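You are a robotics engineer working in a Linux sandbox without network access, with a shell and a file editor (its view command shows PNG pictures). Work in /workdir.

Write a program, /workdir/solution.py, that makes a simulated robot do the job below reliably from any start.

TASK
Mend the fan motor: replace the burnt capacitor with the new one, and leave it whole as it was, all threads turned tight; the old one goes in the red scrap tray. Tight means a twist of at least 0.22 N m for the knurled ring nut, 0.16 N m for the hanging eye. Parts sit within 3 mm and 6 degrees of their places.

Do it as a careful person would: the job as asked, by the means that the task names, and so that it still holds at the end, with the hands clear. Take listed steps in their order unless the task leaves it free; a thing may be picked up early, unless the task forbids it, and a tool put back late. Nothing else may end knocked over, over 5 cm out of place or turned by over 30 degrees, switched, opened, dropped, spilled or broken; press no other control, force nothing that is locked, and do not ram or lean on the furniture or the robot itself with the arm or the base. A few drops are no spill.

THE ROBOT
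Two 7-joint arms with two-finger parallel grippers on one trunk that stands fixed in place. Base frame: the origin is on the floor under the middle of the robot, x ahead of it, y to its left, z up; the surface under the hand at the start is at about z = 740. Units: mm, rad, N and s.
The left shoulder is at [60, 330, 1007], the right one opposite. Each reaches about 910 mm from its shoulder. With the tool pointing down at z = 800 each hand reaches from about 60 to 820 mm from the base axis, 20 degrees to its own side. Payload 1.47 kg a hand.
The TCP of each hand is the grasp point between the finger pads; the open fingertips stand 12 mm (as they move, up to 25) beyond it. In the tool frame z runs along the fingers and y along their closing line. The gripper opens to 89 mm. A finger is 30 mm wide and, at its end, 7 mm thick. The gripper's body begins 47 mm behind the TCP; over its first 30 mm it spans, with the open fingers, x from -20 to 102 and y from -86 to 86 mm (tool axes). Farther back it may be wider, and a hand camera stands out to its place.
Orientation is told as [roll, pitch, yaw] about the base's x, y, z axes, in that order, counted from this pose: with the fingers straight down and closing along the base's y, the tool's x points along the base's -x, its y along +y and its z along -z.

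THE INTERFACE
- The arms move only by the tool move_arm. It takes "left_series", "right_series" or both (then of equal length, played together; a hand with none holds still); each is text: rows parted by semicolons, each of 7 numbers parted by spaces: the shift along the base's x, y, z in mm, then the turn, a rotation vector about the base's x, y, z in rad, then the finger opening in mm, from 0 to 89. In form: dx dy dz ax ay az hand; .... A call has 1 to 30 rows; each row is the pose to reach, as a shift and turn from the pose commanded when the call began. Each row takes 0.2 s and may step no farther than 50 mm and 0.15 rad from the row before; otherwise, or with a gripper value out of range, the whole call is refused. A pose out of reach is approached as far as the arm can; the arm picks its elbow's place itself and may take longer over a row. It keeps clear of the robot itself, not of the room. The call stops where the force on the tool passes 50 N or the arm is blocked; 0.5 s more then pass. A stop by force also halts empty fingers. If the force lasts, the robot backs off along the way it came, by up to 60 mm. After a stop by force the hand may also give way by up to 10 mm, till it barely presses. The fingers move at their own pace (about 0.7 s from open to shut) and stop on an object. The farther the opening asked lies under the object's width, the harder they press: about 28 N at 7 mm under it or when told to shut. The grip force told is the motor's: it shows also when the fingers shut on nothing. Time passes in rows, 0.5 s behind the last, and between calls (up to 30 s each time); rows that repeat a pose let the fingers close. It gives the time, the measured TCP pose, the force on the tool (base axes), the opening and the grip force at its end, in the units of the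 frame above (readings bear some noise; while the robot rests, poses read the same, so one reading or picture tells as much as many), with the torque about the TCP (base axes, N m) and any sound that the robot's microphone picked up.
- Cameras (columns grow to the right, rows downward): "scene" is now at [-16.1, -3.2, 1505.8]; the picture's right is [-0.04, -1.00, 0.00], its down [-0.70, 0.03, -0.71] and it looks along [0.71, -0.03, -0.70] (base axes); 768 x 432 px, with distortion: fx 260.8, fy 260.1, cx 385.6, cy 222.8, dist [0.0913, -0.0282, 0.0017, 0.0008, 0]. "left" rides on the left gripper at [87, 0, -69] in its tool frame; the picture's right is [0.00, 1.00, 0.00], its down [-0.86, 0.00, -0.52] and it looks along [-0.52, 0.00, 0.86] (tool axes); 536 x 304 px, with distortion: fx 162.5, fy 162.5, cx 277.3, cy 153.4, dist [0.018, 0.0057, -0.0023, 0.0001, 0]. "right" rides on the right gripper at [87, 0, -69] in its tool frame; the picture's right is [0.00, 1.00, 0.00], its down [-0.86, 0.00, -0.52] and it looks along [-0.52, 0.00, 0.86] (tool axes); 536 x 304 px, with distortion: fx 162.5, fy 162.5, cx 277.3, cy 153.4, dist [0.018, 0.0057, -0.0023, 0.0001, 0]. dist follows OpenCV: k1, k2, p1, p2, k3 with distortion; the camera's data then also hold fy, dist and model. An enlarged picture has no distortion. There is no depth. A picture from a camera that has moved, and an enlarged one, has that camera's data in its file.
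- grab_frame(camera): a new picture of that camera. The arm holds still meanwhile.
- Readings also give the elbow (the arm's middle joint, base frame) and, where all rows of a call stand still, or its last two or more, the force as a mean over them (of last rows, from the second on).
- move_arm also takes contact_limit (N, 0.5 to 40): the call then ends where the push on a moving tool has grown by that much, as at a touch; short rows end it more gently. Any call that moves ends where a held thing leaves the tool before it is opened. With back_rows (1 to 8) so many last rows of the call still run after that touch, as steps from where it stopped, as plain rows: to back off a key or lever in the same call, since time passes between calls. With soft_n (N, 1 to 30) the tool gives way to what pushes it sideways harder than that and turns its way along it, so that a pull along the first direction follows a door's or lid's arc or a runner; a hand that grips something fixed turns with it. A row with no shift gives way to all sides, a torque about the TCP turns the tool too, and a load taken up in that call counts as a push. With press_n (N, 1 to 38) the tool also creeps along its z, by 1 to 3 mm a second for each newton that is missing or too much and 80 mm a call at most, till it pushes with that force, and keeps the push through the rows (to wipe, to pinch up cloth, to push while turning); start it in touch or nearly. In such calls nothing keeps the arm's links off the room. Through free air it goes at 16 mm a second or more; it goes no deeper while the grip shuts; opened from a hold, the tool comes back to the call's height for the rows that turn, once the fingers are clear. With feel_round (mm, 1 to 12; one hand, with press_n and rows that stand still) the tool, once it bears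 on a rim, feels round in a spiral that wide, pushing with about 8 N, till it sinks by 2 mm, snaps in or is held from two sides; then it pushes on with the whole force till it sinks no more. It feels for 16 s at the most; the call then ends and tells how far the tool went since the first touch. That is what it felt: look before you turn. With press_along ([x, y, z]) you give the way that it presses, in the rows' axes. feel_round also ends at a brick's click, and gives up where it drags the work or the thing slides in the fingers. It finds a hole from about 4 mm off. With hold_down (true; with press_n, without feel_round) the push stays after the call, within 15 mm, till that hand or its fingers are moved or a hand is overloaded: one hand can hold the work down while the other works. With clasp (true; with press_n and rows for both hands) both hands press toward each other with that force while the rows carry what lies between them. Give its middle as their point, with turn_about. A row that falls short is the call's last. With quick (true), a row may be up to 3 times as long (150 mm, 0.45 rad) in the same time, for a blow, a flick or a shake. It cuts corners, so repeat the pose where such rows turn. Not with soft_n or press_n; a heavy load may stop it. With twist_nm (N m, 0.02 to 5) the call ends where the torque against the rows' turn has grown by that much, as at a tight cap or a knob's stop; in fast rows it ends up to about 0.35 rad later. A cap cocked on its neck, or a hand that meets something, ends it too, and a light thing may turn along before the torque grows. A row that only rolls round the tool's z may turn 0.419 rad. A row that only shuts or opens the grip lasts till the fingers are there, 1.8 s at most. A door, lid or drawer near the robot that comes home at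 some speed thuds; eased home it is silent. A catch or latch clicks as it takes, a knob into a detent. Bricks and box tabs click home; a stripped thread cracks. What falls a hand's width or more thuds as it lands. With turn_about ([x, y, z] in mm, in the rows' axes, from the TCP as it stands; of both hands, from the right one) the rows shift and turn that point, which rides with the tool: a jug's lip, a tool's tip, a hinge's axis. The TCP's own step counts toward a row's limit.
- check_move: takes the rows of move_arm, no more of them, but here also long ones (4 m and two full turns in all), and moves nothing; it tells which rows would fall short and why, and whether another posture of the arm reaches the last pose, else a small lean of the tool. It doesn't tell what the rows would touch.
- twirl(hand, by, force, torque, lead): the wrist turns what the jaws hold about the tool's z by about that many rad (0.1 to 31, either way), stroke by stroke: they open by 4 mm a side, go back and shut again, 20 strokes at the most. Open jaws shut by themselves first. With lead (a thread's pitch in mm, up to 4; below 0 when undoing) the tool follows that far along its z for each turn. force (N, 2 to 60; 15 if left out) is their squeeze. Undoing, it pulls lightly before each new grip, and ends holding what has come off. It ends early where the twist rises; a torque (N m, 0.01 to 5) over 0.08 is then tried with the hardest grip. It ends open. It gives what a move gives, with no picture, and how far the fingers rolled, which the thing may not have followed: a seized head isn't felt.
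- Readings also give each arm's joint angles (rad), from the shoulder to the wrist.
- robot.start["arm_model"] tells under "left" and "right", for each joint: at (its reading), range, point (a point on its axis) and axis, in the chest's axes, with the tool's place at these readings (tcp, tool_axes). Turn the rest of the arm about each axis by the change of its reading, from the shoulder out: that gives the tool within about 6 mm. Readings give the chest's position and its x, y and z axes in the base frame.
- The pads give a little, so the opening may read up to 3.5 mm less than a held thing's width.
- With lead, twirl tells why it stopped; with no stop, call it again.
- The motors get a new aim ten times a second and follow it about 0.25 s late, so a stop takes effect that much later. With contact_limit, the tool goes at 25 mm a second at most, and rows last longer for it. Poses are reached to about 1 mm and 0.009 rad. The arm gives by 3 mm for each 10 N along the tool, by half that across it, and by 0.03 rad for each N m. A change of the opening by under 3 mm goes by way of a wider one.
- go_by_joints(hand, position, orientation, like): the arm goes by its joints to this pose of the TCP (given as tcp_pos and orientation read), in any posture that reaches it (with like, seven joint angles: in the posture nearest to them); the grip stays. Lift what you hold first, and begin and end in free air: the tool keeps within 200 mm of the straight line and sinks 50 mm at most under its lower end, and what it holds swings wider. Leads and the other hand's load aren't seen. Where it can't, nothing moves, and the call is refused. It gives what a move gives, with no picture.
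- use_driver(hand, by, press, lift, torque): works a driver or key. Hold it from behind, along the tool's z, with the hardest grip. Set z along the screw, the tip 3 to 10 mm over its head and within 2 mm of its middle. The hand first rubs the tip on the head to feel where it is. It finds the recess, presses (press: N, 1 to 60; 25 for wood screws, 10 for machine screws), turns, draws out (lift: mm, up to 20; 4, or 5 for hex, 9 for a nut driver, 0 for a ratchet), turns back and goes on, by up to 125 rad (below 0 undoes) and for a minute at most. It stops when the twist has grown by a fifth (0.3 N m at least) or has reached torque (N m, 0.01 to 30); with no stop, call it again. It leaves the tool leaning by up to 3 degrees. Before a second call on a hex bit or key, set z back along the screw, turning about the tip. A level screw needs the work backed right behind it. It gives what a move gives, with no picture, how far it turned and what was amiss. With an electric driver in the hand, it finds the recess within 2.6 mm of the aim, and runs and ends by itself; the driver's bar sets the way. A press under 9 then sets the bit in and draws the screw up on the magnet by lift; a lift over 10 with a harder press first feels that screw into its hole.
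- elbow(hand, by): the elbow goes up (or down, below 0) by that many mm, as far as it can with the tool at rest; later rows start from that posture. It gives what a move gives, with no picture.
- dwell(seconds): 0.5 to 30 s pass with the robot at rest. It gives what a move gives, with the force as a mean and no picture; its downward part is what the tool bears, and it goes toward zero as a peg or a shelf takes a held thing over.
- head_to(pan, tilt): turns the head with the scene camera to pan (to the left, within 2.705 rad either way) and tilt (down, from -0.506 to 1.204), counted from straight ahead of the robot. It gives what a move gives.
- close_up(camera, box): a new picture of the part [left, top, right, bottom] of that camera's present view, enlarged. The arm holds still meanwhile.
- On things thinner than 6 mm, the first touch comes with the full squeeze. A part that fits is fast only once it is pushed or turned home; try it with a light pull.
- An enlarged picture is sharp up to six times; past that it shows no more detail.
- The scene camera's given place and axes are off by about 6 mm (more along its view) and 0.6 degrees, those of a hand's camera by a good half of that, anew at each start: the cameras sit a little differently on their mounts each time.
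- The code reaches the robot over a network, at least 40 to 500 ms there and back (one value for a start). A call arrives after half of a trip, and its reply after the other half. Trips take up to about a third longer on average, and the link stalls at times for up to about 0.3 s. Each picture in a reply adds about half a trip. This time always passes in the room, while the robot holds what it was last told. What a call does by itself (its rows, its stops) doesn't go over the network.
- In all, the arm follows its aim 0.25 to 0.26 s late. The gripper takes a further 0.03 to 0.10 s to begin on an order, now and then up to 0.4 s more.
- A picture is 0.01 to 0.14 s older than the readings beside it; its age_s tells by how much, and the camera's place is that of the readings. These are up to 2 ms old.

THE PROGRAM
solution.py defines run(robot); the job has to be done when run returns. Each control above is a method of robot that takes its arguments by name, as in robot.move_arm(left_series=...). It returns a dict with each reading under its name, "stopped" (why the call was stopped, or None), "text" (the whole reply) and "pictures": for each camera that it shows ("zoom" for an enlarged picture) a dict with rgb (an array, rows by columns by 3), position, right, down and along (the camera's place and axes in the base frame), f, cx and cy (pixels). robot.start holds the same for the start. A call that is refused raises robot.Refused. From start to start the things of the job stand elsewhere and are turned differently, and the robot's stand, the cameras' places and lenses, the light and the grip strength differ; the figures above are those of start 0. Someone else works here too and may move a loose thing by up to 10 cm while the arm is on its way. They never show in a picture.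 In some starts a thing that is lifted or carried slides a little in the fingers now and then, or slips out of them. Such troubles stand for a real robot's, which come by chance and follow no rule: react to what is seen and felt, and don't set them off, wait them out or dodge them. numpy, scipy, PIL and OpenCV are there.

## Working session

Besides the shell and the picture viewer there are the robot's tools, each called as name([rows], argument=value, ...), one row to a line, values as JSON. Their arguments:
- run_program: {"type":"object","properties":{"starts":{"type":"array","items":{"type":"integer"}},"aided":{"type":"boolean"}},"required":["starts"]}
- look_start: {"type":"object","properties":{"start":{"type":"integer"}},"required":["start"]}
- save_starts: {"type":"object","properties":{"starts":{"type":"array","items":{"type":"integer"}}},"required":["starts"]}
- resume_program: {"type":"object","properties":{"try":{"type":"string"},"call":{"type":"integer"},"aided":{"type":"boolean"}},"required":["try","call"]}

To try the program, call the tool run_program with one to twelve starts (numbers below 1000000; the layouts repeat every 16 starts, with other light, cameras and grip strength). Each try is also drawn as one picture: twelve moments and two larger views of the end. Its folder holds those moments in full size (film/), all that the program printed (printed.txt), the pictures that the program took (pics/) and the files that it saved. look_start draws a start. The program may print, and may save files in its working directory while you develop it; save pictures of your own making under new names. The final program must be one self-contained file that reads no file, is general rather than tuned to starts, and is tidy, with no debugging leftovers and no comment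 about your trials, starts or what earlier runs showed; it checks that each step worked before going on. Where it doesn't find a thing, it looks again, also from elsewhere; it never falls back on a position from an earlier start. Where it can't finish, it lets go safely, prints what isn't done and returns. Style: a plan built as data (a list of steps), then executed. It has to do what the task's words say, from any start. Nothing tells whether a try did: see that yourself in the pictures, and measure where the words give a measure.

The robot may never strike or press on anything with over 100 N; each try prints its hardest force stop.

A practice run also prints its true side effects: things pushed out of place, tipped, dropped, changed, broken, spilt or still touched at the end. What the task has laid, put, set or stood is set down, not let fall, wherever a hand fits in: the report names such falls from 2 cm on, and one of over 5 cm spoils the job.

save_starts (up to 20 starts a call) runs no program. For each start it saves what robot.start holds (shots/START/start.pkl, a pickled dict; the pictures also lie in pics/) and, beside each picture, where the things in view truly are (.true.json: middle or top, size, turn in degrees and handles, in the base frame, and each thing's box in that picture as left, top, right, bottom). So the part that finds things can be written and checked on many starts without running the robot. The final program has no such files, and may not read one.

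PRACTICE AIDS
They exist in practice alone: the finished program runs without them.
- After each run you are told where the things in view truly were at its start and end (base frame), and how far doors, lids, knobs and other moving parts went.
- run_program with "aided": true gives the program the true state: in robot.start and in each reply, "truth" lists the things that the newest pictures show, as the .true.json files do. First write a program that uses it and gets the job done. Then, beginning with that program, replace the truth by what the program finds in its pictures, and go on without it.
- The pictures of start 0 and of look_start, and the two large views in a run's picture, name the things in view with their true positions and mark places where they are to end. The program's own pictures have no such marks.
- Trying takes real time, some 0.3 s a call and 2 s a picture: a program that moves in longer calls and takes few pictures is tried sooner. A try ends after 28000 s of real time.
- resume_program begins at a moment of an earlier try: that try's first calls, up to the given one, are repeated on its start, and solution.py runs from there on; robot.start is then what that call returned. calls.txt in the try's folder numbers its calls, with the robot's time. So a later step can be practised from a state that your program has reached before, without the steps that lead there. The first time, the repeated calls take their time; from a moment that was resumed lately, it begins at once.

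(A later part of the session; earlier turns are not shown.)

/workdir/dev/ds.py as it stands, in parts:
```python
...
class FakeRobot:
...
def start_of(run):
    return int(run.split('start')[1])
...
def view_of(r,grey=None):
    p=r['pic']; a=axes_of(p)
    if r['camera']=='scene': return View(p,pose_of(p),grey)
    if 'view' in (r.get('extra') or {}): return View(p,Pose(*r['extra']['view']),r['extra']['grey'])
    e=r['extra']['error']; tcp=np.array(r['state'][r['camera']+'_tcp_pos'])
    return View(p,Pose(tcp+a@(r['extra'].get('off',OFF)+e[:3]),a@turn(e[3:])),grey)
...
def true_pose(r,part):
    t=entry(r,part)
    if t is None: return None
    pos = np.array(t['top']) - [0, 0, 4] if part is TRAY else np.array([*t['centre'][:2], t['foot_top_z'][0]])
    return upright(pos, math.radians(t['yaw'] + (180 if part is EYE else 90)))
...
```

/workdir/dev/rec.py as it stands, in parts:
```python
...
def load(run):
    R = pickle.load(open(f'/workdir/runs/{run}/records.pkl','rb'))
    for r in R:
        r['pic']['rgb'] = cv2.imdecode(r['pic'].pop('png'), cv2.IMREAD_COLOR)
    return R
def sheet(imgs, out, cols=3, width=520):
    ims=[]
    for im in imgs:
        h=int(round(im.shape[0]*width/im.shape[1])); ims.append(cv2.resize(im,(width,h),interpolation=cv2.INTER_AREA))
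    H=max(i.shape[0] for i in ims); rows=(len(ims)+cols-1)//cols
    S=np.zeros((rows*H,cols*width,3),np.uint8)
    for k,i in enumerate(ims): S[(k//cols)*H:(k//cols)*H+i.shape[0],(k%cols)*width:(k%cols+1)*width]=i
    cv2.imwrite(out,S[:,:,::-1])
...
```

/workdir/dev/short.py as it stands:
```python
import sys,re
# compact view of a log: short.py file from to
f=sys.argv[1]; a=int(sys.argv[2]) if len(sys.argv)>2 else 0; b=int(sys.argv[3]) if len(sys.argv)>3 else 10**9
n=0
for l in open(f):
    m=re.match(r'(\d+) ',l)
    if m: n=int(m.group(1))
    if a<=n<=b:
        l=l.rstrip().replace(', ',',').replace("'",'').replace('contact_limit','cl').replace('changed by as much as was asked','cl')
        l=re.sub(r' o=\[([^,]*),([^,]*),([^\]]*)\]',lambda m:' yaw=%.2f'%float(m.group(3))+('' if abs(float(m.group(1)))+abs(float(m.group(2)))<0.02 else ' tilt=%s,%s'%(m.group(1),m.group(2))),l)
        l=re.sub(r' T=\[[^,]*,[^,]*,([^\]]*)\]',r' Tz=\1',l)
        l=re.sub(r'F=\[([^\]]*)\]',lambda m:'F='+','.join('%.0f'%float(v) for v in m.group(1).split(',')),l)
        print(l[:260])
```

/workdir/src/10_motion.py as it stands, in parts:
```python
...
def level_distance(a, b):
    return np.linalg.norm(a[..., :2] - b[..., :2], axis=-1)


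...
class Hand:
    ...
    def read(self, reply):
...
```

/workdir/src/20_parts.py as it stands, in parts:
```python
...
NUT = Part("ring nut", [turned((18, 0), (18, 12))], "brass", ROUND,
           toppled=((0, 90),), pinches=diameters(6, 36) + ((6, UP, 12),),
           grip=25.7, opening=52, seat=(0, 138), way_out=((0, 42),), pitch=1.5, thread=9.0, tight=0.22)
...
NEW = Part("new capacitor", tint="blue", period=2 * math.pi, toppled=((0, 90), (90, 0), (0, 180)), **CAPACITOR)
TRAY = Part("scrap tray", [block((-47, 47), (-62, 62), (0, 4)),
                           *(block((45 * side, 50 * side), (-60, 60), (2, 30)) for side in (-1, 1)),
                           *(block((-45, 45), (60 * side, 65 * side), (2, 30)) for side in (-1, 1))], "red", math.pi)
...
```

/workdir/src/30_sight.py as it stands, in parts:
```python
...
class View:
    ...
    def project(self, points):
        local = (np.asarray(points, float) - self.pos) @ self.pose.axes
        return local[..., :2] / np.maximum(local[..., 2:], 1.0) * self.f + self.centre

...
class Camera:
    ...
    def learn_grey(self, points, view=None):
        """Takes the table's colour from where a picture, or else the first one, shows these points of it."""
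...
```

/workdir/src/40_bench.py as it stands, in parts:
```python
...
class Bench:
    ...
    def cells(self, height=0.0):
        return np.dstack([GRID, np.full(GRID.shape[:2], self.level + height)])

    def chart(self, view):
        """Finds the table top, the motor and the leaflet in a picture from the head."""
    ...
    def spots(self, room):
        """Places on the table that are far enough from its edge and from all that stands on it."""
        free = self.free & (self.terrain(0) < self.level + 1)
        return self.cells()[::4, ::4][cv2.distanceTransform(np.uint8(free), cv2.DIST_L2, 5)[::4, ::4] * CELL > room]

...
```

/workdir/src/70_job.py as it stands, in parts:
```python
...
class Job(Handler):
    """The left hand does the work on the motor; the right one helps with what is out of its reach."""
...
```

```bash
cd /workdir && cat dev/rec.py dev/t_plan.py dev/ds.py dev/fits.py dev/refit.py dev/negs.py; ls runs/023_start58 runs/023_start58/pics | head -30
```

```text
import pickle, cv2, numpy as np, sys
def load(run):
    R = pickle.load(open(f'/workdir/runs/{run}/records.pkl','rb'))
    for r in R:
        r['pic']['rgb'] = cv2.imdecode(r['pic'].pop('png'), cv2.IMREAD_COLOR)
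    return R
def sheet(imgs, out, cols=3, width=520):
    ims=[]
    for im in imgs:
        h=int(round(im.shape[0]*width/im.shape[1])); ims.append(cv2.resize(im,(width,h),interpolation=cv2.INTER_AREA))
    H=max(i.shape[0] for i in ims); rows=(len(ims)+cols-1)//cols
    S=np.zeros((rows*H,cols*width,3),np.uint8)
    for k,i in enumerate(ims): S[(k//cols)*H:(k//cols)*H+i.shape[0],(k%cols)*width:(k%cols+1)*width]=i
    cv2.imwrite(out,S[:,:,::-1])
if __name__=='__main__':
    out=sys.argv[1]; cols=int(sys.argv[2]); width=int(sys.argv[3]); tags=sys.argv[4].split(',')
    ims=[]
    for run in sys.argv[5:]:
        for r in load(run):
            if r['tag'] in tags or tags==['*']: ims.append(r['pic']['rgb'])
    sheet(ims,out,cols,width); print(len(ims), ims[0].shape)
exec(open('/workdir/dev/ds.py').read())
rng=np.random.default_rng(0)
runs=sorted([os.path.basename(r) for r in glob.glob('/workdir/runs/01[56]_*')],key=lambda r:start_of(r)%16) if (os:=__import__('os')) else 0
ims=[]
for run in runs:
    R=load(run); k=start_of(run)
    job=Job(FakeRobot(k)); b=job.bench
    r=[r for r in R if r['tag']=='survey'][-1]
    v=view_of(r); v.grey=np.full(3,128.,np.float32)
    job.head.learn_grey(b.cells()[40:175:4, 90:290:4].reshape(-1, 3), v)
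    b.chart(v)
    b.poses[TRAY]=true_pose(r,TRAY); p0=true_pose(r,NEW)
    b.place_motor(b.motor,()); [b.poses.pop(p) for p in (EYE,NUT,CANOPY,CLIP,OLD)]
    foot=GRID[(b.leaflet>1)]; 
    im=np.uint8(v.rgb).copy(); cs,_=cv2.findContours(np.uint8(b.leaflet>1),cv2.RETR_LIST,cv2.CHAIN_APPROX_NONE)
    for c in cs: cv2.polylines(im,[np.int32(v.project(b.cells()[c[:,0,1],c[:,0,0]]))],True,(255,0,255),1)
    ims.append(im[:300,130:650])
    def test(pose):
        b.poses[NEW]=pose
        g,needed=job.choose_grasp(NEW,job.left,job.hands)
        if not g: return None
        vp=job.viewpoint(g.hand,pose.carry(NEW.middle),170,(pose@g.tool).yaw,NEW)
        return g,needed,vp
    t0=time.time(); res=test(p0); t0=time.time()-t0
    d0=level_distance(foot,p0.pos).min()
    txt='NONE' if not res else f"{res[0].hand.side} needed={res[1]} w={res[0].width} lean={math.acos(-np.clip((p0@res[0].tool).axes[2,2],-1,1)):.1f} view={bool(res[2])}"
    bad=[];n=0
    while n<25:
        a=rng.uniform(0,2*np.pi); pose=upright(p0.pos+rng.uniform(60,100)*np.array([np.cos(a),np.sin(a),0]),p0.yaw+rng.uniform(-3,3))
        if b.terrain(25,[NEW])[cell_of(pose.pos)]>741: continue
        n+=1; res=test(pose)
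        if not res or not res[2]: bad.append((*np.round(pose.pos[:2]).astype(int).tolist(),int(level_distance(foot,pose.pos).min()),'grasp' if not res else 'view'))
    print(k%16,b.motor.pos[:2],'leaflet x',foot[:,0].min(),'d %.0f'%d0,txt,'%.1fs'%t0,bad)
sheet(ims,'/tmp/a.png',4,480)
import sys,json,glob,time; sys.path.insert(0,'/workdir/dev')
from rec import *
import pickle
for f in sorted(glob.glob('/workdir/src/*.py')):
    if not (globals().get('PARTIAL') and f>'/workdir/src/4'): exec(open(f).read())
PARTS={p.name:p for p in (EYE,NUT,CANOPY,CLIP,OLD,NEW,TRAY)}
PARTS['knurled ring nut']=NUT
TRUE = {EYE: 'hanging eye', NUT: 'knurled ring nut', CANOPY: 'canopy', CLIP: 'retaining clip', OLD: 'burnt capacitor', NEW: 'new capacitor', TRAY: 'fan scrap tray'}
class FakeRobot:
    def __init__(s,k): s.start=pickle.load(open(f'/workdir/shots/{k%16}/start.pkl','rb'))
OFF=np.array([[0,-0.8555,-0.5178],[1,0,0],[0,-0.5178,0.8555]]).T@[86.6,0,-69.3]
def start_of(run):
    return int(run.split('start')[1])
def mount_off(run,side):
    import os
    j=json.load(open(f'/workdir/runs/{run}/pics/000_{side}.json')); return j
def axes_of(p): return pose_of(p).axes
def view_of(r,grey=None):
    p=r['pic']; a=axes_of(p)
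    if r['camera']=='scene': return View(p,pose_of(p),grey)
    if 'view' in (r.get('extra') or {}): return View(p,Pose(*r['extra']['view']),r['extra']['grey'])
    e=r['extra']['error']; tcp=np.array(r['state'][r['camera']+'_tcp_pos'])
    return View(p,Pose(tcp+a@(r['extra'].get('off',OFF)+e[:3]),a@turn(e[3:])),grey)
def tool_of(r):
    s=r['state']; c=r['camera']; return Pose(np.array(s[c+'_tcp_pos']),Rotation.from_euler('xyz',s[c+'_orientation']).as_matrix()@TOOL_DOWN)
def entry(r,part):
    for t in r['truth'] or []:
        if t['name']==TRUE[part]: return t
def true_pose(r,part):
    t=entry(r,part)
    if t is None: return None
    pos = np.array(t['top']) - [0, 0, 4] if part is TRAY else np.array([*t['centre'][:2], t['foot_top_z'][0]])
    return upright(pos, math.radians(t['yaw'] + (180 if part is EYE else 90)))
def overlay(v,part,pose,im=None,col=(0,255,0)):
    im=np.uint8(v.rgb).copy() if im is None else im
    m=np.zeros(im.shape[:2],np.uint8)
    for piece in part.pieces: cv2.fillConvexPoly(m,cv2.convexHull(np.int32(np.round(v.project(pose.carry(piece))*16))),255,cv2.LINE_8,4)
    cs,_=cv2.findContours(m,cv2.RETR_LIST,cv2.CHAIN_APPROX_NONE); cv2.drawContours(im,cs,-1,col,1); return im
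# fits.py out cols filter runs...: overlays of the logged fits
exec(open('/workdir/dev/ds.py').read())
ims=[]
for run in sys.argv[4:]:
    R=load(run)
    for i,r in enumerate(R):
        e=r.get('extra') or {}
        if 'part' in e and eval(sys.argv[3]):
            part=PARTS[e['part']]
            for q in R[i-e['n']+1:i+1]:
                v=view_of(q); im=overlay(v,part,Pose(*e['pose']))
                t=true_pose(q,part)
                if t and not entry(q,part).get('tilt'): overlay(v,part,t,im,(255,0,255))
                cv2.putText(im,f"{run[4:]} {q['n']} {q['camera']}",(5,20),0,0.6,(255,255,0),2); ims.append(im)
sheet(ims,sys.argv[1],int(sys.argv[2]),480); print(len(ims))
# refit.py filter runs...: repeats the logged fits with the present sources
exec(open('/workdir/dev/ds.py').read())
from multiprocessing import Pool
def one(run):
    R=load(run); out=[]
    for i,r in enumerate(R):
        e=r.get('extra') or {}
        if 'part' in e and eval(sys.argv[1]):
            part=PARTS[e['part']]; views=[view_of(q) for q in R[i-e['n']+1:i+1]][::-1]
            m=Matcher(views,part,np.array(e['places'][0])+part.middle).fit_resting(e['places'])
            t=entry(r,part); T=true_pose(r,part)
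            err='absent' if not t else f"{np.round(m.pose.carry(part.middle)-(t['centre'] if part is not TRAY else T.carry(part.middle)),1)} yaw {math.degrees(wrap((m.pose.yaw-T.yaw)*2*math.pi/part.period)*part.period/2/math.pi):.0f} truetilt {t.get('tilt')}"
            out.append(f"{run} {r['n']} {part.name[:7]} {r['camera'][0]} s {m.score:.2f} o {m.outline:.2f} f {m.fill:.2f} {'' if m.good else 'BAD'} tilt {math.degrees(math.acos(np.clip(m.pose.axes[2,2],-1,1))):.0f} {err}")
    return out
with Pool(2) as p:
    for o in p.map(one,sys.argv[2:]): print(*o,sep='\n')
# negs.py runs...: fits of parts to views that do not show them
exec(open('/workdir/dev/ds.py').read())
from multiprocessing import Pool
def one(run):
    R=load(run); out=[]; rng=np.random.default_rng(start_of(run)); seen=set()
    for i,r in enumerate(R):
        e=r.get('extra') or {}
        if 'part' in e and e['part'] not in seen and rng.random()<0.55:
            seen.add(e['part']); views=[view_of(q) for q in R[i-e['n']+1:i+1]][::-1]; what=e['part']; places=e['places']
        elif r['tag']=='see_socket' and R[i-1]['tag']=='see_socket':
            views=[view_of(q) for q in R[i-1:i+1]]; c=np.array(entry(r,OLD)['centre']) if entry(r,OLD) else None
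            if c is None: continue
            what='motor'; places=[[c[0]+rng.uniform(-20,50),c[1]+rng.uniform(-40,40),z] for z in (802.,)]
        else: continue
        for part in rng.choice([p for p in (EYE,NUT,CANOPY,CLIP,OLD,NEW) if p.name!=what and not (what=='motor' and p in (CLIP,OLD))],1 if what!='motor' else 2,replace=False):
            m=Matcher(views,part,np.array(places[0])+part.middle).fit_resting(places)
            out.append((part.name,what,round(m.outline,2),round(m.fill,2),round(m.score,2),len(views),run[4:]))
    return out
with Pool(2) as p: out=sum(p.map(one,sys.argv[1:]),[])
for o in sorted(out):
    if o[2]+o[3]>0.7: print(*o)
print(len(out))
runs/023_start58:
calls.txt
film
film.png
log.txt
pics
printed.txt
records.pkl
solution.py

runs/023_start58/pics:
000_left.json
000_left.png
000_right.json
000_right.png
000_scene.json
000_scene.png
005_zoom.json
005_zoom.png
006_zoom.json
006_zoom.png
009_zoom.json
009_zoom.png
011_zoom.json
011_zoom.png
014_zoom.json
014_zoom.png
016_zoom.json
016_zoom.png
019_zoom.json
```

```bash
cd /workdir && cat > dev/t_spot.py <<'EOF'
exec(open('/workdir/dev/ds.py').read())
run=sys.argv[1]
R=load(run); k=start_of(run)
job=Job(FakeRobot(k)); b=job.bench
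r=[r for r in R if r['tag']=='survey'][-1]
v=view_of(r); v.grey=np.full(3,128.,np.float32)
job.head.learn_grey(b.cells()[40:175:4, 90:290:4].reshape(-1, 3), v)
b.chart(v)
b.poses[TRAY]=true_pose(r,TRAY); b.poses[NEW]=true_pose(r,NEW)
im=np.uint8(v.rgb).copy()
for m,col in ((b.leaflet>1,(255,0,255)),(b.free,(0,255,0)),(b.top,(0,255,255))):
    cs,_=cv2.findContours(np.uint8(m),cv2.RETR_LIST,cv2.CHAIN_APPROX_NONE)
    for c in cs: cv2.polylines(im,[np.int32(v.project(b.cells()[c[:,0,1],c[:,0,0]]))],True,col,1)
for s in b.spots(NUT.radius+50):
    ok=280<level_distance(s,job.left.shoulder)<630
    cv2.circle(im,tuple(np.int32(v.project(s))),1,(255,0,0) if ok else (0,0,255),-1)
sheet([np.uint8(v.rgb),im],'/tmp/a.png',1,1000)
EOF
OMP_NUM_THREADS=1 python3 dev/t_spot.py 023_start58
```

```text
(no output)
```

View /tmp/a.png

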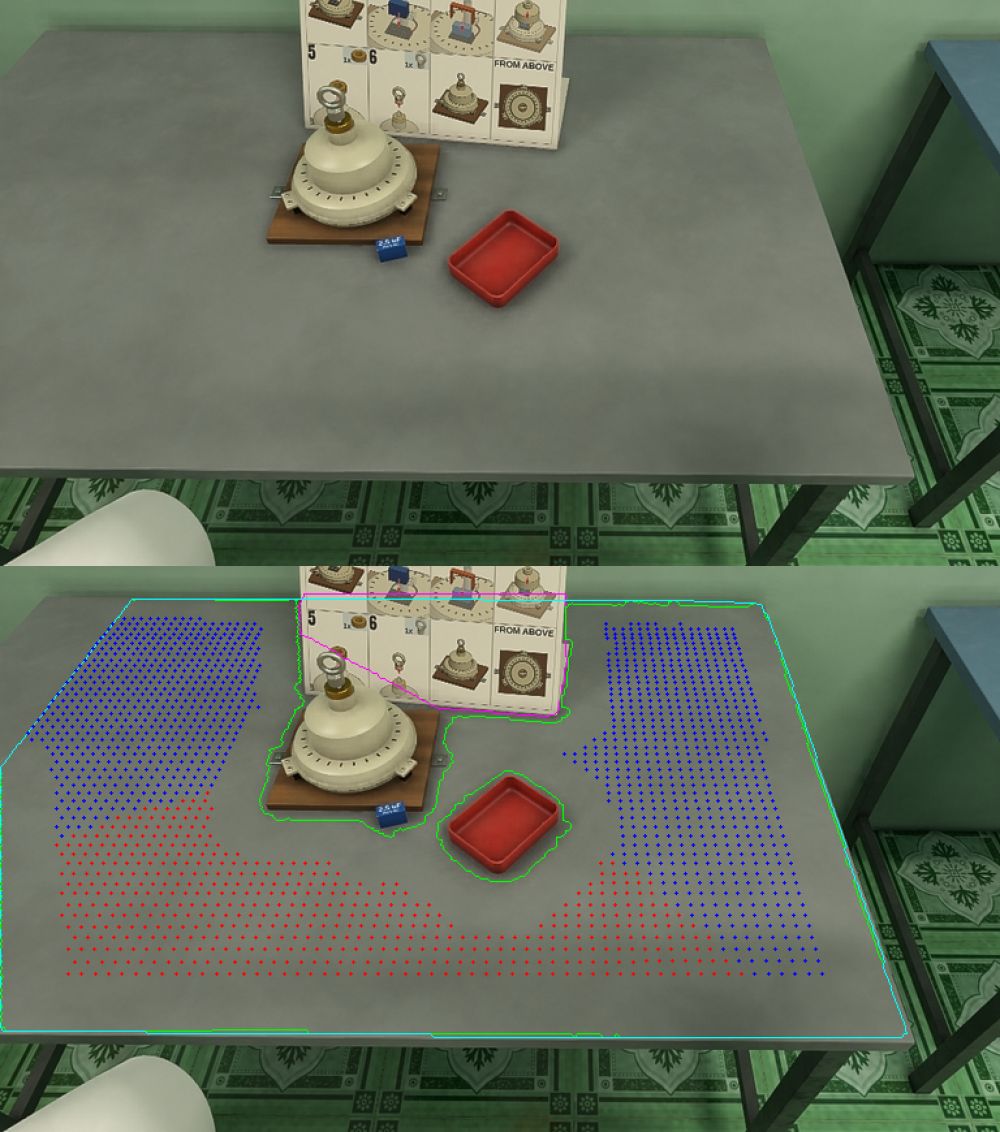

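```bash
cd /workdir && python3 dev/short.py runs/023_start58/log.txt | awk '/put_aside ring nut/{f=1} f' | tail -n +1 | grep -v PRINT | tail -42 | cut -c1-170
```

```text
119 t=253.6 l [13: 0 0 0 0 0 -5.24 52] p=[700.2,300.2,907.6] yaw=0.45 F=1,-0,0 Tz=0.0 op=51.8 j7=-2.49
120 t=255.5 l [1: 0 0 0 0 0 0 0] p=[700.2,300.0,907.5] yaw=0.45 F=-0,0,0 Tz=0.01 op=35.9 j7=-2.48
121 t=259.4 l [13: 0 0 1.25 0 0 5.23 0]{soft_n: 2} p=[700.4,299.6,908.6] yaw=-0.59 F=-0,-1,-0 Tz=-0.01 op=35.9 j7=2.43
122 t=261.0 l [3: 0 0 6 0 0 0 0]{cl: 6} p=[700.4,299.6,908.6] yaw=-0.59 F=-1,-0,-0 Tz=0.02 op=35.9 j7=2.43 STOP row 3 cl; the c
123 t=262.2 l [1: 0 0 0 0 0 0 52] p=[699.3,300.2,908.9] yaw=-0.59 F=0,-1,-1 Tz=0.02 op=52.0 j7=2.43
124 t=265.7 l [13: 0 0 0 0 0 -5.24 52] p=[699.7,300.5,908.9] yaw=0.45 F=-0,0,0 Tz=0.06 op=52.0 j7=-2.48
125 t=266.8 l [1: 0.445 -0.401 -0.119 0.0029 -0.0004 0.0034 52] p=[700.6,299.4,908.0] yaw=0.46 F=0,0,-1 Tz=-0.01 op=52.0 j7=-2.48
126 t=267.9 l [1: -0.275 0.479 0.601 0.0036 -0 -0.0022 52] p=[700.9,300.5,909.6] yaw=0.46 F=0,0,0 Tz=-0.02 op=52.0 j7=-2.48
127 t=270.1 l [1: 0 0 0 0 0 0 0] p=[700.9,300.1,909.4] yaw=0.46 F=0,0,0 Tz=-0.02 op=36.3 j7=-2.48
128 t=274.1 l [13: 0 0 1.25 0 0 5.23 0]{soft_n: 2} p=[700.6,299.3,910.5] yaw=-0.60 F=3,-2,0 Tz=-0.07 op=36.3 j7=2.43
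129 t=275.7 l [3: 0 0 6 0 0 0 0]{cl: 6} p=[700.6,299.3,910.5] yaw=-0.60 F=3,-1,-0 Tz=0.0 op=36.3 j7=2.43 STOP row 3 cl; the c
130 t=277.2 l [1: 0 0 0 0 0 0 52] p=[699.9,299.5,910.6] yaw=-0.60 F=0,0,-0 Tz=0.01 op=52.1 j7=2.43
131 t=280.8 l [13: 0 0 0 0 0 -5.24 52] p=[700.3,299.7,911.0] yaw=0.44 F=-0,1,0 Tz=-0.03 op=52.1 j7=-2.49
132 t=282.1 l [1: -0.0346 0.239 -0.801 -0.0025 0.0015 0.005 52] p=[699.8,300.1,909.3] yaw=0.45 F=-0,-0,0 Tz=-0.01 op=52.1 j7=-2.48
133 t=284.2 l [1: 0 0 0 0 0 0 0] p=[699.3,299.3,909.4] yaw=0.45 F=-0,-1,1 Tz=-0.02 op=35.9 j7=-2.48
134 t=288.1 l [13: 0 0 1.25 0 0 5.23 0]{soft_n: 2} p=[699.5,300.1,910.5] yaw=-0.60 F=-3,2,1 Tz=-0.04 op=35.9 j7=2.43
135 t=289.8 l [3: 0 0 6 0 0 0 0]{cl: 6} p=[699.5,300.1,910.5] yaw=-0.61 F=-1,0,-3 Tz=0.05 op=35.9 j7=2.43 STOP row 3 cl; the c
136 t=291.3 l [1: 0 0 0 0 0 0 52] p=[700.8,300.0,910.7] yaw=-0.61 F=-0,0,0 Tz=0.0 op=52.0 j7=2.43
137 t=294.8 l [13: 0 0 0 0 0 -5.24 52] p=[700.4,299.8,911.2] yaw=0.44 F=-0,0,0 Tz=-0.01 op=52.0 j7=-2.49
138 t=296.3 l [1: 0 0 0 0 0 0 0] p=[700.3,300.3,911.2] yaw=0.45 F=0,0,0 Tz=-0.02 op=36.1 j7=-2.48
139 t=300.2 l [13: 0 0 1.25 0 0 5.24 0]{soft_n: 2} p=[700.1,299.6,912.7] yaw=-0.61 F=0,-2,0 Tz=-0.04 op=36.1 j7=2.43
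140 t=301.6 l [3: 0 0 6 0 0 0 0]{cl: 6} p=[700.1,299.7,912.7] yaw=-0.61 F=1,-1,-1 Tz=0.0 op=36.1 j7=2.43 STOP row 3 cl; the c
141 t=302.8 l [1: 0 0 0 0 0 0 52] p=[699.3,300.2,913.1] yaw=-0.61 F=0,-0,0 Tz=-0.05 op=51.9 j7=2.43
142 t=306.6 l [13: 0 0 0 0 0 -5.24 52] p=[700.1,299.6,911.8] yaw=0.44 F=-0,-1,-0 Tz=-0.01 op=51.9 j7=-2.49
143 t=308.0 l [1: 0 0 0 0 0 0 0] p=[700.0,299.8,911.9] yaw=0.44 F=-0,0,0 Tz=-0.01 op=35.9 j7=-2.48
144 t=311.9 l [13: 0 0 1.25 0 0 5.24 0]{soft_n: 2} p=[700.1,299.5,912.6] yaw=-0.60 F=-0,-1,-0 Tz=0.01 op=35.9 j7=2.43
145 t=313.4 l [3: 0 0 6 0 0 0 0]{cl: 6} p=[700.8,299.6,919.2] yaw=-0.61 F=1,1,0 Tz=-0.01 op=35.9 j7=2.43
146 t=314.9 l [3: -0.87 0.616 26.1 0 0 0 0] p=[699.0,299.7,944.9] yaw=-0.61 F=-0,0,-0 Tz=0.0 op=35.9 j7=2.44
147 t=317.5 l [3: 0 0 6 0 0 0 0]{cl: 6} p=[700.1,299.6,950.3] yaw=-0.61 F=-0,-0,0 Tz=-0.04 op=35.9 j7=2.44
148 t=320.2 l [3: 0 0 6 0 0 0 0]{cl: 6} p=[699.9,299.7,957.7] yaw=-0.61 F=-1,-1,-0 Tz=-0.01 op=35.9 j7=2.44
149 t=322.9 l [3: 0 0 6 0 0 0 0]{cl: 6} p=[699.7,300.0,963.1] yaw=-0.61 F=-1,-0,-0 Tz=-0.02 op=35.9 j7=2.44
150 t=325.7 l [3: 0 0 6 0 0 0 0]{cl: 6} p=[698.3,300.5,968.7] yaw=-0.61 F=-0,1,1 Tz=-0.03 op=35.9 j7=2.44
151 t=328.5 l [3: 0 0 6 0 0 0 0]{cl: 6} p=[699.4,299.9,974.6] yaw=-0.61 F=0,-1,-1 Tz=0.02 op=35.9 j7=2.44
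152 t=330.8 l [3: 0 0 6 0 0 0 0]{cl: 6} p=[699.4,299.7,981.4] yaw=-0.61 F=-0,-0,-1 Tz=-0.03 op=35.9 j7=2.45
   # ===== rest
153 t=333.3 l [3: 0 0 6 0 0 0 0]{cl: 6} p=[699.5,301.0,988.0] yaw=-0.61 F=0,-0,-1 Tz=-0.04 op=35.9 j7=2.45
154 t=335.8 l [3: 0 0 6 0 0 0 0]{cl: 6} p=[699.5,300.5,993.4] yaw=-0.61 F=-0,-1,-0 Tz=0.02 op=35.9 j7=2.45
155 t=338.4 l [3: 0 0 6 0 0 0 0]{cl: 6} p=[699.5,300.6,999.2] yaw=-0.61 F=1,-0,-1 Tz=0.03 op=35.9 j7=2.45
156 t=341.1 l [3: 0 0 6 0 0 0 0]{cl: 6} p=[699.6,300.3,1004.8] yaw=-0.61 F=0,-1,-1 Tz=0.02 op=35.9 j7=2.45
157 t=343.4 l [3: 0 0 6 0 0 0 0]{cl: 6} p=[699.1,299.8,1011.2] yaw=-0.61 F=0,0,-1 Tz=-0.01 op=35.9 j7=2.46
158 t=345.7 l [3: 0 0 6 0 0 0 0]{cl: 6} p=[699.3,299.7,1017.0] yaw=-0.61 F=1,-0,-1 Tz=-0.04 op=35.9 j7=2.46
159 t=348.2 l [3: 0 0 6 0 0 0 0]{cl: 6} p=[700.1,300.4,1023.4] yaw=-0.61 F=1,-0,-1 Tz=-0.01 op=35.9 j7=2.46
```

```bash
cd /workdir && python3 dev/short.py runs/023_start56/log.txt | awk '/INJECT canopy/{f=1} /mount ring nut/{f=0} f' | grep -v "close_up" | cut -c1-175 | awk 'NR>12' | head -75
```

```text
   # FIT canopy 2 views [561.1,142.3,802.1] tilt 0 levels [740.0,802.0] score 0.76 o 0.27 f 0.80 BAD ERR [335.1,-119.7,62.1] yaw 2 true tilt 0 at [226.0,262.0,778.0] cpu 5.1
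408 t=795.7 l [1: 33.1 0.241 5.72 0.003 0.002 -0 89] p=[553.3,162.2,932.4] yaw=0.00 F=-0,-0,-0 Tz=-0.01 op=88.5 j7=-2.91
   # SIGHT canopy [[553.0,152.0,849.0]] ilt 0 at [226.0,262.0,778.0]
410 t=799.7 l [12: 1.51 -39.9 39.4 0.0023 0.0024 1.6 89] p=[555.2,121.4,973.9] yaw=1.61 F=0,1,-0 Tz=-0.01 op=88.5 j7=-1.27
412 t=802.9 l [12: -32 30 -2.05 -0.0015 -0.0016 -1.6 89] p=[521.4,151.8,970.1] yaw=-0.00 F=1,-0,0 Tz=0.02 op=88.5 j7=-2.83
   # FIT canopy 2 views [571.1,112.8,821.0] tilt 135 levels [740.0,753.0,802.0] score 0.58 o 0.34 f 0.83 BAD ERR [358.1,-125.7,16.1] yaw 4 true tilt 0 at [226.0,262.0,778.0] c
414 t=809.5 l [14: -251 388 180 0 0 1.93 89] p=[269.7,538.3,1151.1] yaw=1.93 F=1,0,1 Tz=-0.01 op=88.5 j7=-1.33
   # SIGHT canopy [[235.0,255.0,778.0],[542.0,128.0,846.0]] ilt 0 at [226.0,262.0,778.0]
416 t=814.2 l [12: 7.63 -265 -224 0.0022 0.0051 1.6 89] p=[279.6,275.9,924.5] yaw=-2.75 F=-0,0,0 Tz=-0.01 op=88.5 j7=0.99
418 t=817.4 l [12: -27.5 -63.2 2.22 -0.0036 -0.0082 -1.6 89] p=[251.5,211.9,927.7] yaw=1.93 F=0,-0,-2 Tz=0.01 op=88.5 j7=-0.13
   # FIT canopy 2 views [223.7,262.7,740.1] tilt 0 levels [740.0] score 1.46 o 0.77 f 0.98 GOOD ERR [-2.3,0.7,0.1] yaw 2 true tilt 0 at [226.0,262.0,778.0] cpu 3.0
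420 t=824.5 l [14: 18.5 328 222 0.0003 0.0011 1.87 89] p=[269.1,540.1,1150.2] yaw=-2.49 F=0,0,-0 Tz=0.0 op=88.5 j7=0.56
421 t=829.2 r [20: -48.2 516 -160 -0.0065 0.0016 2.75 89] p=[224.6,-23.0,989.7] yaw=-1.52 F=-0,-1,-0 Tz=0.01 op=88.8 j7=-0.76
422 t=831.8 r [11: -29.8 286 -88.5 -0.004 0.0038 1.51 89] p=[196.7,224.4,912.1] yaw=-0.22 F=-0,0,-1 Tz=-0.06 op=88.8 j7=-1.38
423 t=832.6 r [2: -1.95 38.1 -10.9 0.0052 0.0014 0.207 89] p=[197.0,224.6,911.4] yaw=-0.22 F=-1,-1,0 Tz=-0.04 op=88.8 j7=-1.38
424 t=833.4 r [2: -2.25 37.9 -10.2 0.0042 0.0015 0.208 89] p=[196.9,224.6,911.5] yaw=-0.22 F=0,0,0 Tz=0.01 op=88.8 j7=-1.38
   # PRINT Trouble: the right hand did not get to its goal.
425 t=834.5 r [20: 53.2 36.4 -9.81 0.0026 -0.0061 -2.79 89] p=[197.0,224.6,911.5] yaw=-0.22 F=0,1,0 Tz=-0.02 op=88.8 j7=-1.38
426 t=835.3 r [20: 53.1 36.4 -9.81 0.0026 -0.0061 -2.79 89] p=[197.0,224.6,911.5] yaw=-0.22 F=-0,0,-1 Tz=-0.03 op=88.8 j7=-1.38
427 t=836.1 r [20: 53.1 36.4 -9.81 0.0026 -0.0061 -2.79 89] p=[197.0,224.6,911.5] yaw=-0.22 F=-0,-0,-0 Tz=0.02 op=88.8 j7=-1.38
428 t=836.9 r [20: 53.1 36.4 -9.81 0.0026 -0.0061 -2.79 89] p=[196.9,224.6,911.5] yaw=-0.22 F=0,-1,-0 Tz=-0.02 op=88.8 j7=-1.38
   # PRINT Trouble: the right hand did not get to its goal.
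429 t=839.0 r [4: -1.12 30.4 -10.3 0.004 0.0021 0.469 89] p=[195.6,255.2,901.3] yaw=0.25 F=0,-1,1 Tz=-0.02 op=88.8 j7=-1.78
   # FIT canopy 1 views [223.3,260.0,740.1] tilt 0 levels [740.0] score 1.39 o 0.68 f 0.97 GOOD ERR [-2.7,-2.0,0.1] yaw -5 true tilt 0 at [226.0,262.0,778.0] cpu 1.0
   # PICK canopy right tool [0.0,0.0,86.2] lean 0.00 width 39.5 tipping 0.00
431 t=841.4 r [2: 27.7 4.83 -48.2 -0.0034 0.0012 -0.0006 75.5] p=[222.3,260.3,854.3] yaw=0.25 F=0,0,0 Tz=-0.06 op=75.8 j7=-1.80
432 t=843.2 r [6: 1.04 -0.271 -28 0.0005 -0.0019 -0.0006 75.5]{cl: 8} p=[223.8,258.5,824.8] yaw=0.25 F=-0,-1,-0 Tz=-0.02 op=75.8 j7=-1.79
433 t=844.0 r [1: -0.366 1.22 1.23 0.0002 -0.0008 0.0011 75.5] p=[222.9,260.3,826.3] yaw=0.25 F=-0,0,-0 Tz=-0.01 op=75.8 j7=-1.79
434 t=845.7 r [1: 0 0 0 0 0 0 0] p=[222.9,260.3,826.5] yaw=0.25 F=-0,0,1 Tz=-0.01 op=39.4 j7=-1.79
435 t=846.9 r [3: 0 0 22 0 0 0 0] p=[222.6,260.5,848.3] yaw=0.25 F=1,-0,-0 Tz=0.01 op=39.4 j7=-1.80
   # SET canopy [324.0,40.0,740.1] yaw -0.54
436 t=848.9 r [6: 101 -220 3.2 -0 -0.001 -0.524 0] p=[323.3,41.1,852.6] yaw=-0.27 F=0,1,-0 Tz=0.0 op=39.4 j7=-1.81
437 t=852.0 r [16: -0 -0 -38.1 0 0 0 0]{cl: 4.0} p=[324.6,40.3,826.4] yaw=-0.27 F=-1,0,2 Tz=0.02 op=39.4 j7=-1.76 STOP row 12 (right hand): changed by as much as was a
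438 t=853.0 r [1: 0 0 0 0 0 0 51.5] p=[324.2,40.3,826.3] yaw=-0.27 F=-0,2,1 Tz=0.03 op=51.4 j7=-1.77
439 t=854.2 r [3: 0 0 45 0 0 0 51.5] p=[323.8,40.6,871.4] yaw=-0.27 F=0,-0,-0 Tz=-0.01 op=51.4 j7=-1.85
440 t=857.8 r [15: -53.8 -581 279 -0.0021 -0.0009 -1.8 51.5] p=[269.9,-542.3,1150.9] yaw=-2.08 F=0,0,1 Tz=0.0 op=51.4 j7=-1.71
441 t=862.5 l [20: 31.2 -473 -227 0.0098 -0.0009 -2.77 89] p=[299.8,65.5,923.9] yaw=1.01 F=1,1,0 Tz=-0.02 op=88.5 j7=-0.84
442 t=863.6 l [2: 3.57 -46 -22.9 0.0003 -0.0028 -0.27 89] p=[304.6,20.2,900.7] yaw=0.75 F=1,0,-0 Tz=-0.01 op=88.5 j7=-1.09
444 t=866.8 l [12: 41.8 -0.89 0.339 0.0024 0.0055 1.6 89] p=[346.0,19.3,901.6] yaw=2.34 F=0,-0,-0 Tz=-0.01 op=88.5 j7=0.18
   # FIT canopy 2 views [327.3,40.3,740.1] tilt 0 levels [740.0] score 1.42 o 0.69 f 0.98 GOOD ERR [-0.7,0.3,0.1] yaw -0 true tilt 0 at [328.0,40.0,778.0] cpu 2.2
   # PICK canopy left tool [0.0,0.0,83.0] lean 0.00 width 39.5 tipping 0.00
446 t=870.3 l [2: -18.7 21 -44 -0.0028 0 -0.0002 58] p=[327.1,40.2,856.6] yaw=2.34 F=-0,0,1 Tz=-0.02 op=58.3 j7=0.19
447 t=872.4 l [7: 0.241 0.0518 -33.5 -0.0028 0 0.0028 58]{cl: 8} p=[327.4,39.6,823.2] yaw=2.35 F=-0,0,0 Tz=-0.02 op=58.3 j7=0.02
448 t=873.1 l [1: -0.0471 0.521 -0.0783 0.004 0.0005 -0.0049 58] p=[327.5,40.7,822.9] yaw=2.34 F=0,-0,-0 Tz=-0.03 op=58.3 j7=0.02
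449 t=874.9 l [1: 0 0 0 0 0 0 0] p=[327.5,40.9,822.8] yaw=2.34 F=0,2,0 Tz=0.01 op=39.7 j7=0.02
450 t=876.0 l [3: 0 0 22 0 0 0 0] p=[327.1,40.1,844.7] yaw=2.34 F=0,0,-0 Tz=0.02 op=39.4 j7=0.15
451 t=878.2 l [7: 194 96 166 -0 -0 0.429 0] p=[521.1,136.5,1012.3] yaw=2.77 F=-0,0,-1 Tz=-0.02 op=39.4 j7=-0.17
452 t=879.2 l [2: 42 20.7 -1.5 0.0028 -0.001 0.0975 0] p=[562.1,156.5,1010.4] yaw=2.87 F=-0,-0,-1 Tz=0.01 op=39.4 j7=-0.23
453 t=880.0 l [1: 7.09 3.66 -5.6 0.0011 -0.0034 0.0109 0] p=[570.1,161.3,1003.9] yaw=2.88 F=0,0,-1 Tz=0.01 op=39.4 j7=-0.24
454 t=882.1 l [6: 0.985 -1.77 -31.1 0.0013 0.0048 0.0009 0]{cl: 5} p=[570.7,159.7,973.8] yaw=2.88 F=-0,-0,-0 Tz=-0.01 op=39.4 j7=-0.26
455 t=884.7 l [9: 28.8 -9.66 -39 -0.0003 -0.001 0.0009 0]{cl: 5} p=[600.2,150.7,933.7] yaw=2.88 F=1,-0,0 Tz=-0.01 op=39.4 j7=-0.31
456 t=888.3 l [15: -0 -0 -36.9 0 0 0 0]{cl: 4.0} p=[599.7,149.5,898.0] yaw=2.88 F=-0,-0,-2 Tz=0.01 op=39.4 j7=-0.33
457 t=889.1 l [1: -0.125 0.431 -0.96 -0.0006 -0.0023 0.0007 0] p=[599.8,150.7,896.3] yaw=2.89 F=-0,-0,-1 Tz=0.01 op=39.4 j7=-0.32
458 t=890.1 l [1: -0.205 -0.529 0.4 -0.0005 0.0043 -0.0065 0] p=[599.6,150.7,896.6] yaw=2.88 F=0,0,-1 Tz=0.03 op=39.4 j7=-0.33
459 t=890.9 l [1: -0.0452 -0.529 0.16 -0.0006 -0.0023 0.0007 0] p=[599.5,149.6,896.7] yaw=2.88 F=0,-1,-1 Tz=0.03 op=39.4 j7=-0.33
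460 t=892.6 l [7: -0 -0 -16 0 0 0 0]{cl: 4.0} p=[599.1,149.3,891.4] yaw=2.88 F=0,0,0 Tz=0.03 op=39.4 j7=-0.33 STOP row 5 cl; the c
461 t=895.2 l [10: 0 0 0 0 0 0 0]{press_n: 5.0,soft_n: 3} p=[599.2,149.2,891.3] yaw=2.88 F=1,1,3 Tz=0.07 op=39.4 j7=-0.33
462 t=912.2 l [3: 0 0 0 0 0 0 0]{press_n: 8,feel_round: 5} p=[597.9,149.6,890.7] yaw=2.82 tilt=-0.012,0.014 F=3,-0,6 Tz=-0.06 op=39.4 j7=-0.40  [the left tool went since the f
463 t=914.0 l [5: 0.0791 -0.0573 44.1 0 0 0 0] p=[595.2,148.9,930.8] yaw=2.81 tilt=-0.008,0.014 F=-0,-0,-0 Tz=0.02 op=39.4 j7=-0.37
464 t=915.8 l [6: -25.7 10.1 42 0 0 0 0] p=[569.3,159.1,971.8] yaw=2.81 tilt=-0.007,0.014 F=-0,-0,-0 Tz=0.03 op=39.4 j7=-0.34
465 t=917.2 l [4: -1.68 0.567 33 0 0 0 0] p=[567.8,158.6,1005.5] yaw=2.81 tilt=-0.008,0.014 F=1,-0,-0 Tz=0.0 op=39.4 j7=-0.30
   # PRINT Trouble: the canopy does not go into its place.
466 t=918.4 l [3: 0 0 6 0 0 0 0]{cl: 6} p=[567.3,158.7,1011.9] yaw=2.81 tilt=-0.008,0.014 F=0,0,-0 Tz=0.0 op=39.4 j7=-0.30
   # SET canopy [388.0,312.0,740.1] yaw -0.06
467 t=919.6 l [2: -40.4 34.5 -1.69 -0.0006 0.004 0 0] p=[528.2,193.4,1011.2] yaw=2.82 F=1,1,-1 Tz=0.03 op=39.4 j7=-0.26
468 t=921.5 l [6: -141 119 -163 -0.0012 0.012 -0.0019 0] p=[386.9,313.2,845.9] yaw=2.81 F=-0,0,-1 Tz=0.0 op=39.4 j7=-0.68
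469 t=924.1 l [15: -0 -0 -35.1 0 0 0 0]{cl: 4.0} p=[387.5,312.4,828.9] yaw=2.81 F=-0,-0,-1 Tz=0.02 op=39.4 j7=-0.66 STOP row 10 cl; the
470 t=925.1 l [1: 0 0 0 0 0 0 51.5] p=[386.6,312.6,829.3] yaw=2.81 F=-0,-0,-0 Tz=-0.02 op=51.6 j7=-0.67
471 t=926.3 l [3: 0 0 45 0 0 0 51.5] p=[387.8,311.9,875.2] yaw=2.81 F=-0,-0,-1 Tz=-0.01 op=51.6 j7=-0.68
472 t=929.3 l [12: 8.17 29.2 25.8 -0.009 0.0004 1.6 89] p=[395.2,341.0,899.5] yaw=-1.87 F=-0,0,0 Tz=0.0 op=88.6 j7=0.63
474 t=932.5 l [12: 21.2 -37.7 1.54 0.0085 0.0006 -1.6 89] p=[416.5,304.4,901.7] yaw=2.81 F=0,0,0 Tz=-0.02 op=88.6 j7=-0.63
   # FIT canopy 2 views [386.3,311.5,740.1] tilt 0 levels [740.0] score 1.51 o 0.77 f 0.96 GOOD ERR [-1.7,-0.5,0.1] yaw -0 true tilt 0 at [388.0,312.0,778.0] cpu 1.5
476 t=937.7 l [14: -29.8 37.1 -0.661 0.0013 -0.0019 1.86 89] p=[386.2,340.9,900.6] yaw=-1.60 F=-0,-1,0 Tz=0.01 op=88.6 j7=0.86
478 t=940.8 l [12: 30.1 -30.6 0.439 -0.0033 -0.003 -1.6 89] p=[417.3,309.5,902.2] yaw=3.07 F=-0,0,-0 Tz=-0.03 op=88.6 j7=-0.42
   # FIT canopy 2 views [386.5,311.7,740.1] tilt 0 levels [740.0] score 1.53 o 0.77 f 0.97 GOOD ERR [-1.5,-0.3,0.1] yaw -6 true tilt 0 at [388.0,312.0,778.0] cpu 1.7
```

```bash
cd /workdir && for r in 023_start49 023_start56 023_start48 023_start52; do echo $r; python3 dev/short.py runs/$r/log.txt | grep -B7 -A3 'STOP.*\(passed\|50 N\|blocked\|reached\)' | cut -c1-200 | head -30; done; grep -h STOP runs/02[23]*/log.txt | sed 's/.*STOP//' | cut -c1-60 | sed 's/[0-9]\+/N/g' | sort | uniq -c | sort -rn | head -20
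```

```text
023_start49
023_start56
253 close_up  {camera: right,box: [212,111,344,186]}
   # FIT burnt capacitor 1 views [435.3,240.2,740.1] tilt 0 levels [740.0] score 2.15 o 0.78 f 0.94 GOOD ERR [1.3,6.2,5.1] yaw 1 true tilt 90 at [434.0,234.0,749.0] cpu 1.6
   # PICK burnt capacitor right tool [-2.5,-4.1,39.8] lean 0.20 width 18 tipping 0.00
254 t=486.3 r [9: 4.38 -14.3 -16.9 0.19 0.0884 1.02 70.5] p=[438.7,236.3,832.0] yaw=-0.57 tilt=0.005,0.204 F=-2,-1,-1 Tz=-0.01 op=69.9 j7=-1.52
255 t=487.9 r [5: 0.676 1.35 -22.6 -0.0063 -0.0007 0.0032 70.5]{cl: 8} p=[439.3,237.3,809.4] yaw=-0.57 tilt=-0.002,0.199 F=-0,0,0 Tz=-0.03 op=69.9 j7=-1.52
256 t=489.8 r [6: 0.0761 0.346 -29.5 0.0022 -0.0002 0.0008 70.5]{cl: 8} p=[440.3,238.4,780.2] yaw=-0.57 tilt=-0.002,0.199 F=0,0,-1 Tz=0.02 op=69.9 j7=-1.53
257 t=490.7 r [1: -0.739 -0.603 -0.262 0.0018 -0.0002 -0.0041 70.5] p=[439.6,237.6,780.6] yaw=-0.57 tilt=0.0,0.199 F=-1,0,-0 Tz=0.01 op=69.9 j7=-1.52
258 t=492.3 r [1: 0 0 0 0 0 0 0] p=[440.7,238.0,782.9] yaw=-0.57 tilt=0.005,0.199 F=1,0,1 Tz=0.01 op=0.1 j7=-1.52 STOP row 1 (right hand): passed its limit at 50 N (th
259 t=493.7 r [1: 0 0 0 0 0 0 70.5] p=[440.4,238.1,783.3] yaw=-0.57 tilt=0.005,0.199 F=0,-1,0 Tz=-0.02 op=69.9 j7=-1.52
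   # PRINT Trouble: the fingers missed the burnt capacitor.
260 t=494.7 r [2: 0 0 52.2 0 0 0 70.5] p=[440.8,239.3,835.3] yaw=-0.57 tilt=0.005,0.199 F=0,0,0 Tz=-0.01 op=69.9 j7=-1.52
023_start48
023_start52
    335  row N changed by as much as was asked; the c 
    159  row N changed by as much as was asked; the  
     21  row N the torque grew by the amount asked; the c 
     13  row N (right hand): changed by as much as was a 
      7  row N it sank and bears again, or is held from t ['the left
      7  row N changed by as much as was asked; the  ['heard: snap'
      4  row N changed by as much as was asked; the c ['heard: snap'
      3  row N the torque grew by the amount asked; the  
      3  row N the held thing left the tool; the commande 
      1  row N the held thing left the tool; the commande ['heard: t
      1  row N the held thing left the tool; the command ['heard: t
      1  row N the held thing left the tool; the command 
      1  row N (right hand): passed its limit at N N (th 
```

```bash
cd /workdir && grep '^   #' runs/023_start49/log.txt | cut -c1-190 | grep -v SIGHT | awk '/= scrap/{f=1} /mount clip/{f=0} f'; OMP_NUM_THREADS=1 python3 dev/fits.py /tmp/a.png 4 "e['part']=='burnt capacitor' and entry(r,OLD) is None" 023_start56 023_start49
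```

```text
   # ===== scrap
   # SET burnt capacitor [452.0, -40.0, 740.1] yaw 0.53
   # INJECT burnt capacitor at [536.  96. 882.]
   # PRINT Trouble: the burnt capacitor slipped out of the fingers.
   # FIT burnt capacitor 2 views [499.9, 59.6, 762.1] tilt 90 levels [740.0, 753.0] score 1.27 o 0.48 f 0.77 GOOD  cpu 4.9
   # FIT burnt capacitor 2 views [519.9, 40.4, 762.1] tilt 90 levels [740.0, 753.0] score 1.23 o 0.45 f 0.78 GOOD  cpu 4.8
   # PRINT Trouble: the fingers cannot get at the burnt capacitor.
   # FIT burnt capacitor 2 views [528.5, 49.0, 753.1] tilt 0 levels [740.0, 753.0, 774.0] score 1.41 o 0.40 f 0.87 GOOD  cpu 5.4
   # FIT burnt capacitor 1 views [529.6, 69.3, 774.1] tilt 0 levels [740.0, 753.0, 774.0] score 1.65 o 0.53 f 0.82 GOOD  cpu 3.8
   # FIT burnt capacitor 1 views [521.0, 67.3, 740.1] tilt 0 levels [740.0, 753.0, 774.0, 802.0] score 0.61 o 0.42 f 0.69 GOOD  cpu 4.1
   # PRINT Trouble: the fingers cannot get at the burnt capacitor.
   # FIT burnt capacitor 2 views [515.2, 64.2, 740.1] tilt 0 levels [740.0, 753.0, 774.0, 802.0] score 1.08 o 0.45 f 0.80 GOOD  cpu 7.1
   # PRINT Trouble: the fingers cannot get at the burnt capacitor.
   # FIT burnt capacitor 2 views [502.7, 60.1, 749.1] tilt 90 levels [740.0, 753.0] score 0.91 o 0.33 f 0.77 BAD  cpu 4.9
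   # FIT burnt capacitor 2 views [353.0, -48.5, 749.1] tilt 90 levels [740.0] score 1.95 o 0.62 f 0.95 GOOD ERR [-0.2, -0.5, 0.1] yaw 1 true tilt 90 at [348.0, -35.0, 749.0] cpu 2.2
   # FIT burnt capacitor 1 views [352.5, -41.3, 740.1] tilt 0 levels [740.0] score 2.23 o 0.75 f 0.92 GOOD ERR [4.5, -6.3, 5.1] yaw 0 true tilt 90 at [348.0, -35.0, 749.0] cpu 1.6
   # PICK burnt capacitor right tool [0.0, 0.0, 35.0] lean 0.00 width 38 tipping 0.00
   # FIT scrap tray 1 views [643.5, -90.2, 740.1] tilt 0 levels [740.0] score 1.31 o 0.66 f 0.61 GOOD ERR [1.5, 1.8, 0.1] yaw 1 cpu 1.3
   # SET burnt capacitor [643.5, -90.2, 744.1] yaw 0.05
   # FIT burnt capacitor 1 views [657.6, -87.9, 744.1] tilt 0 levels [744.0] score 1.80 o 0.62 f 0.84 GOOD ERR [5.6, 2.1, 5.1] yaw 0 true tilt 90 at [652.0, -90.0, 753.0] cpu 1.4
   # ===== mount new capacitor
   # FIT new capacitor 2 views [495.7, -125.2, 740.1] tilt 0 levels [740.0] score 2.47 o 0.60 f 0.97 GOOD ERR [-0.3, 0.8, 0.1] yaw 1 true tilt 0 at [496.0, -126.0, 754.0] cpu 4.7
   # PICK new capacitor left tool [0.0, 0.0, 35.0] lean 0.00 width 38 tipping 0.00
   # INJECT new capacitor at [514. -60. 804.]
   # PRINT Trouble: the new capacitor slipped out of the fingers.
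   # FIT new capacitor 2 views [595.8, 23.9, 759.1] tilt 90 levels [740.0] score -0.42 o 0.10 f 0.01 BAD ERR [97.1, 114.4, 5.1] yaw 161 true tilt 0 at [509.0, -81.0, 754.0] cpu 4.0
   # FIT new capacitor 2 views [509.0, -80.8, 740.1] tilt 0 levels [740.0] score 2.47 o 0.63 f 0.95 GOOD ERR [-0.0, 0.2, 0.1] yaw 1 true tilt 0 at [509.0, -81.0, 754.0] cpu 4.0
   # FIT new capacitor 2 views [508.4, -81.5, 740.1] tilt 0 levels [740.0] score 2.46 o 0.59 f 0.95 GOOD ERR [-0.6, -0.5, 0.1] yaw 1 true tilt 0 at [509.0, -81.0, 754.0] cpu 4.6
   # PICK new capacitor left tool [0.0, 0.0, 35.0] lean 0.00 width 38 tipping 0.00
   # OFFERED new capacitor [0.3, -0.2, -0.3]
   # TOP new capacitor -0.5 snapped True
24
```

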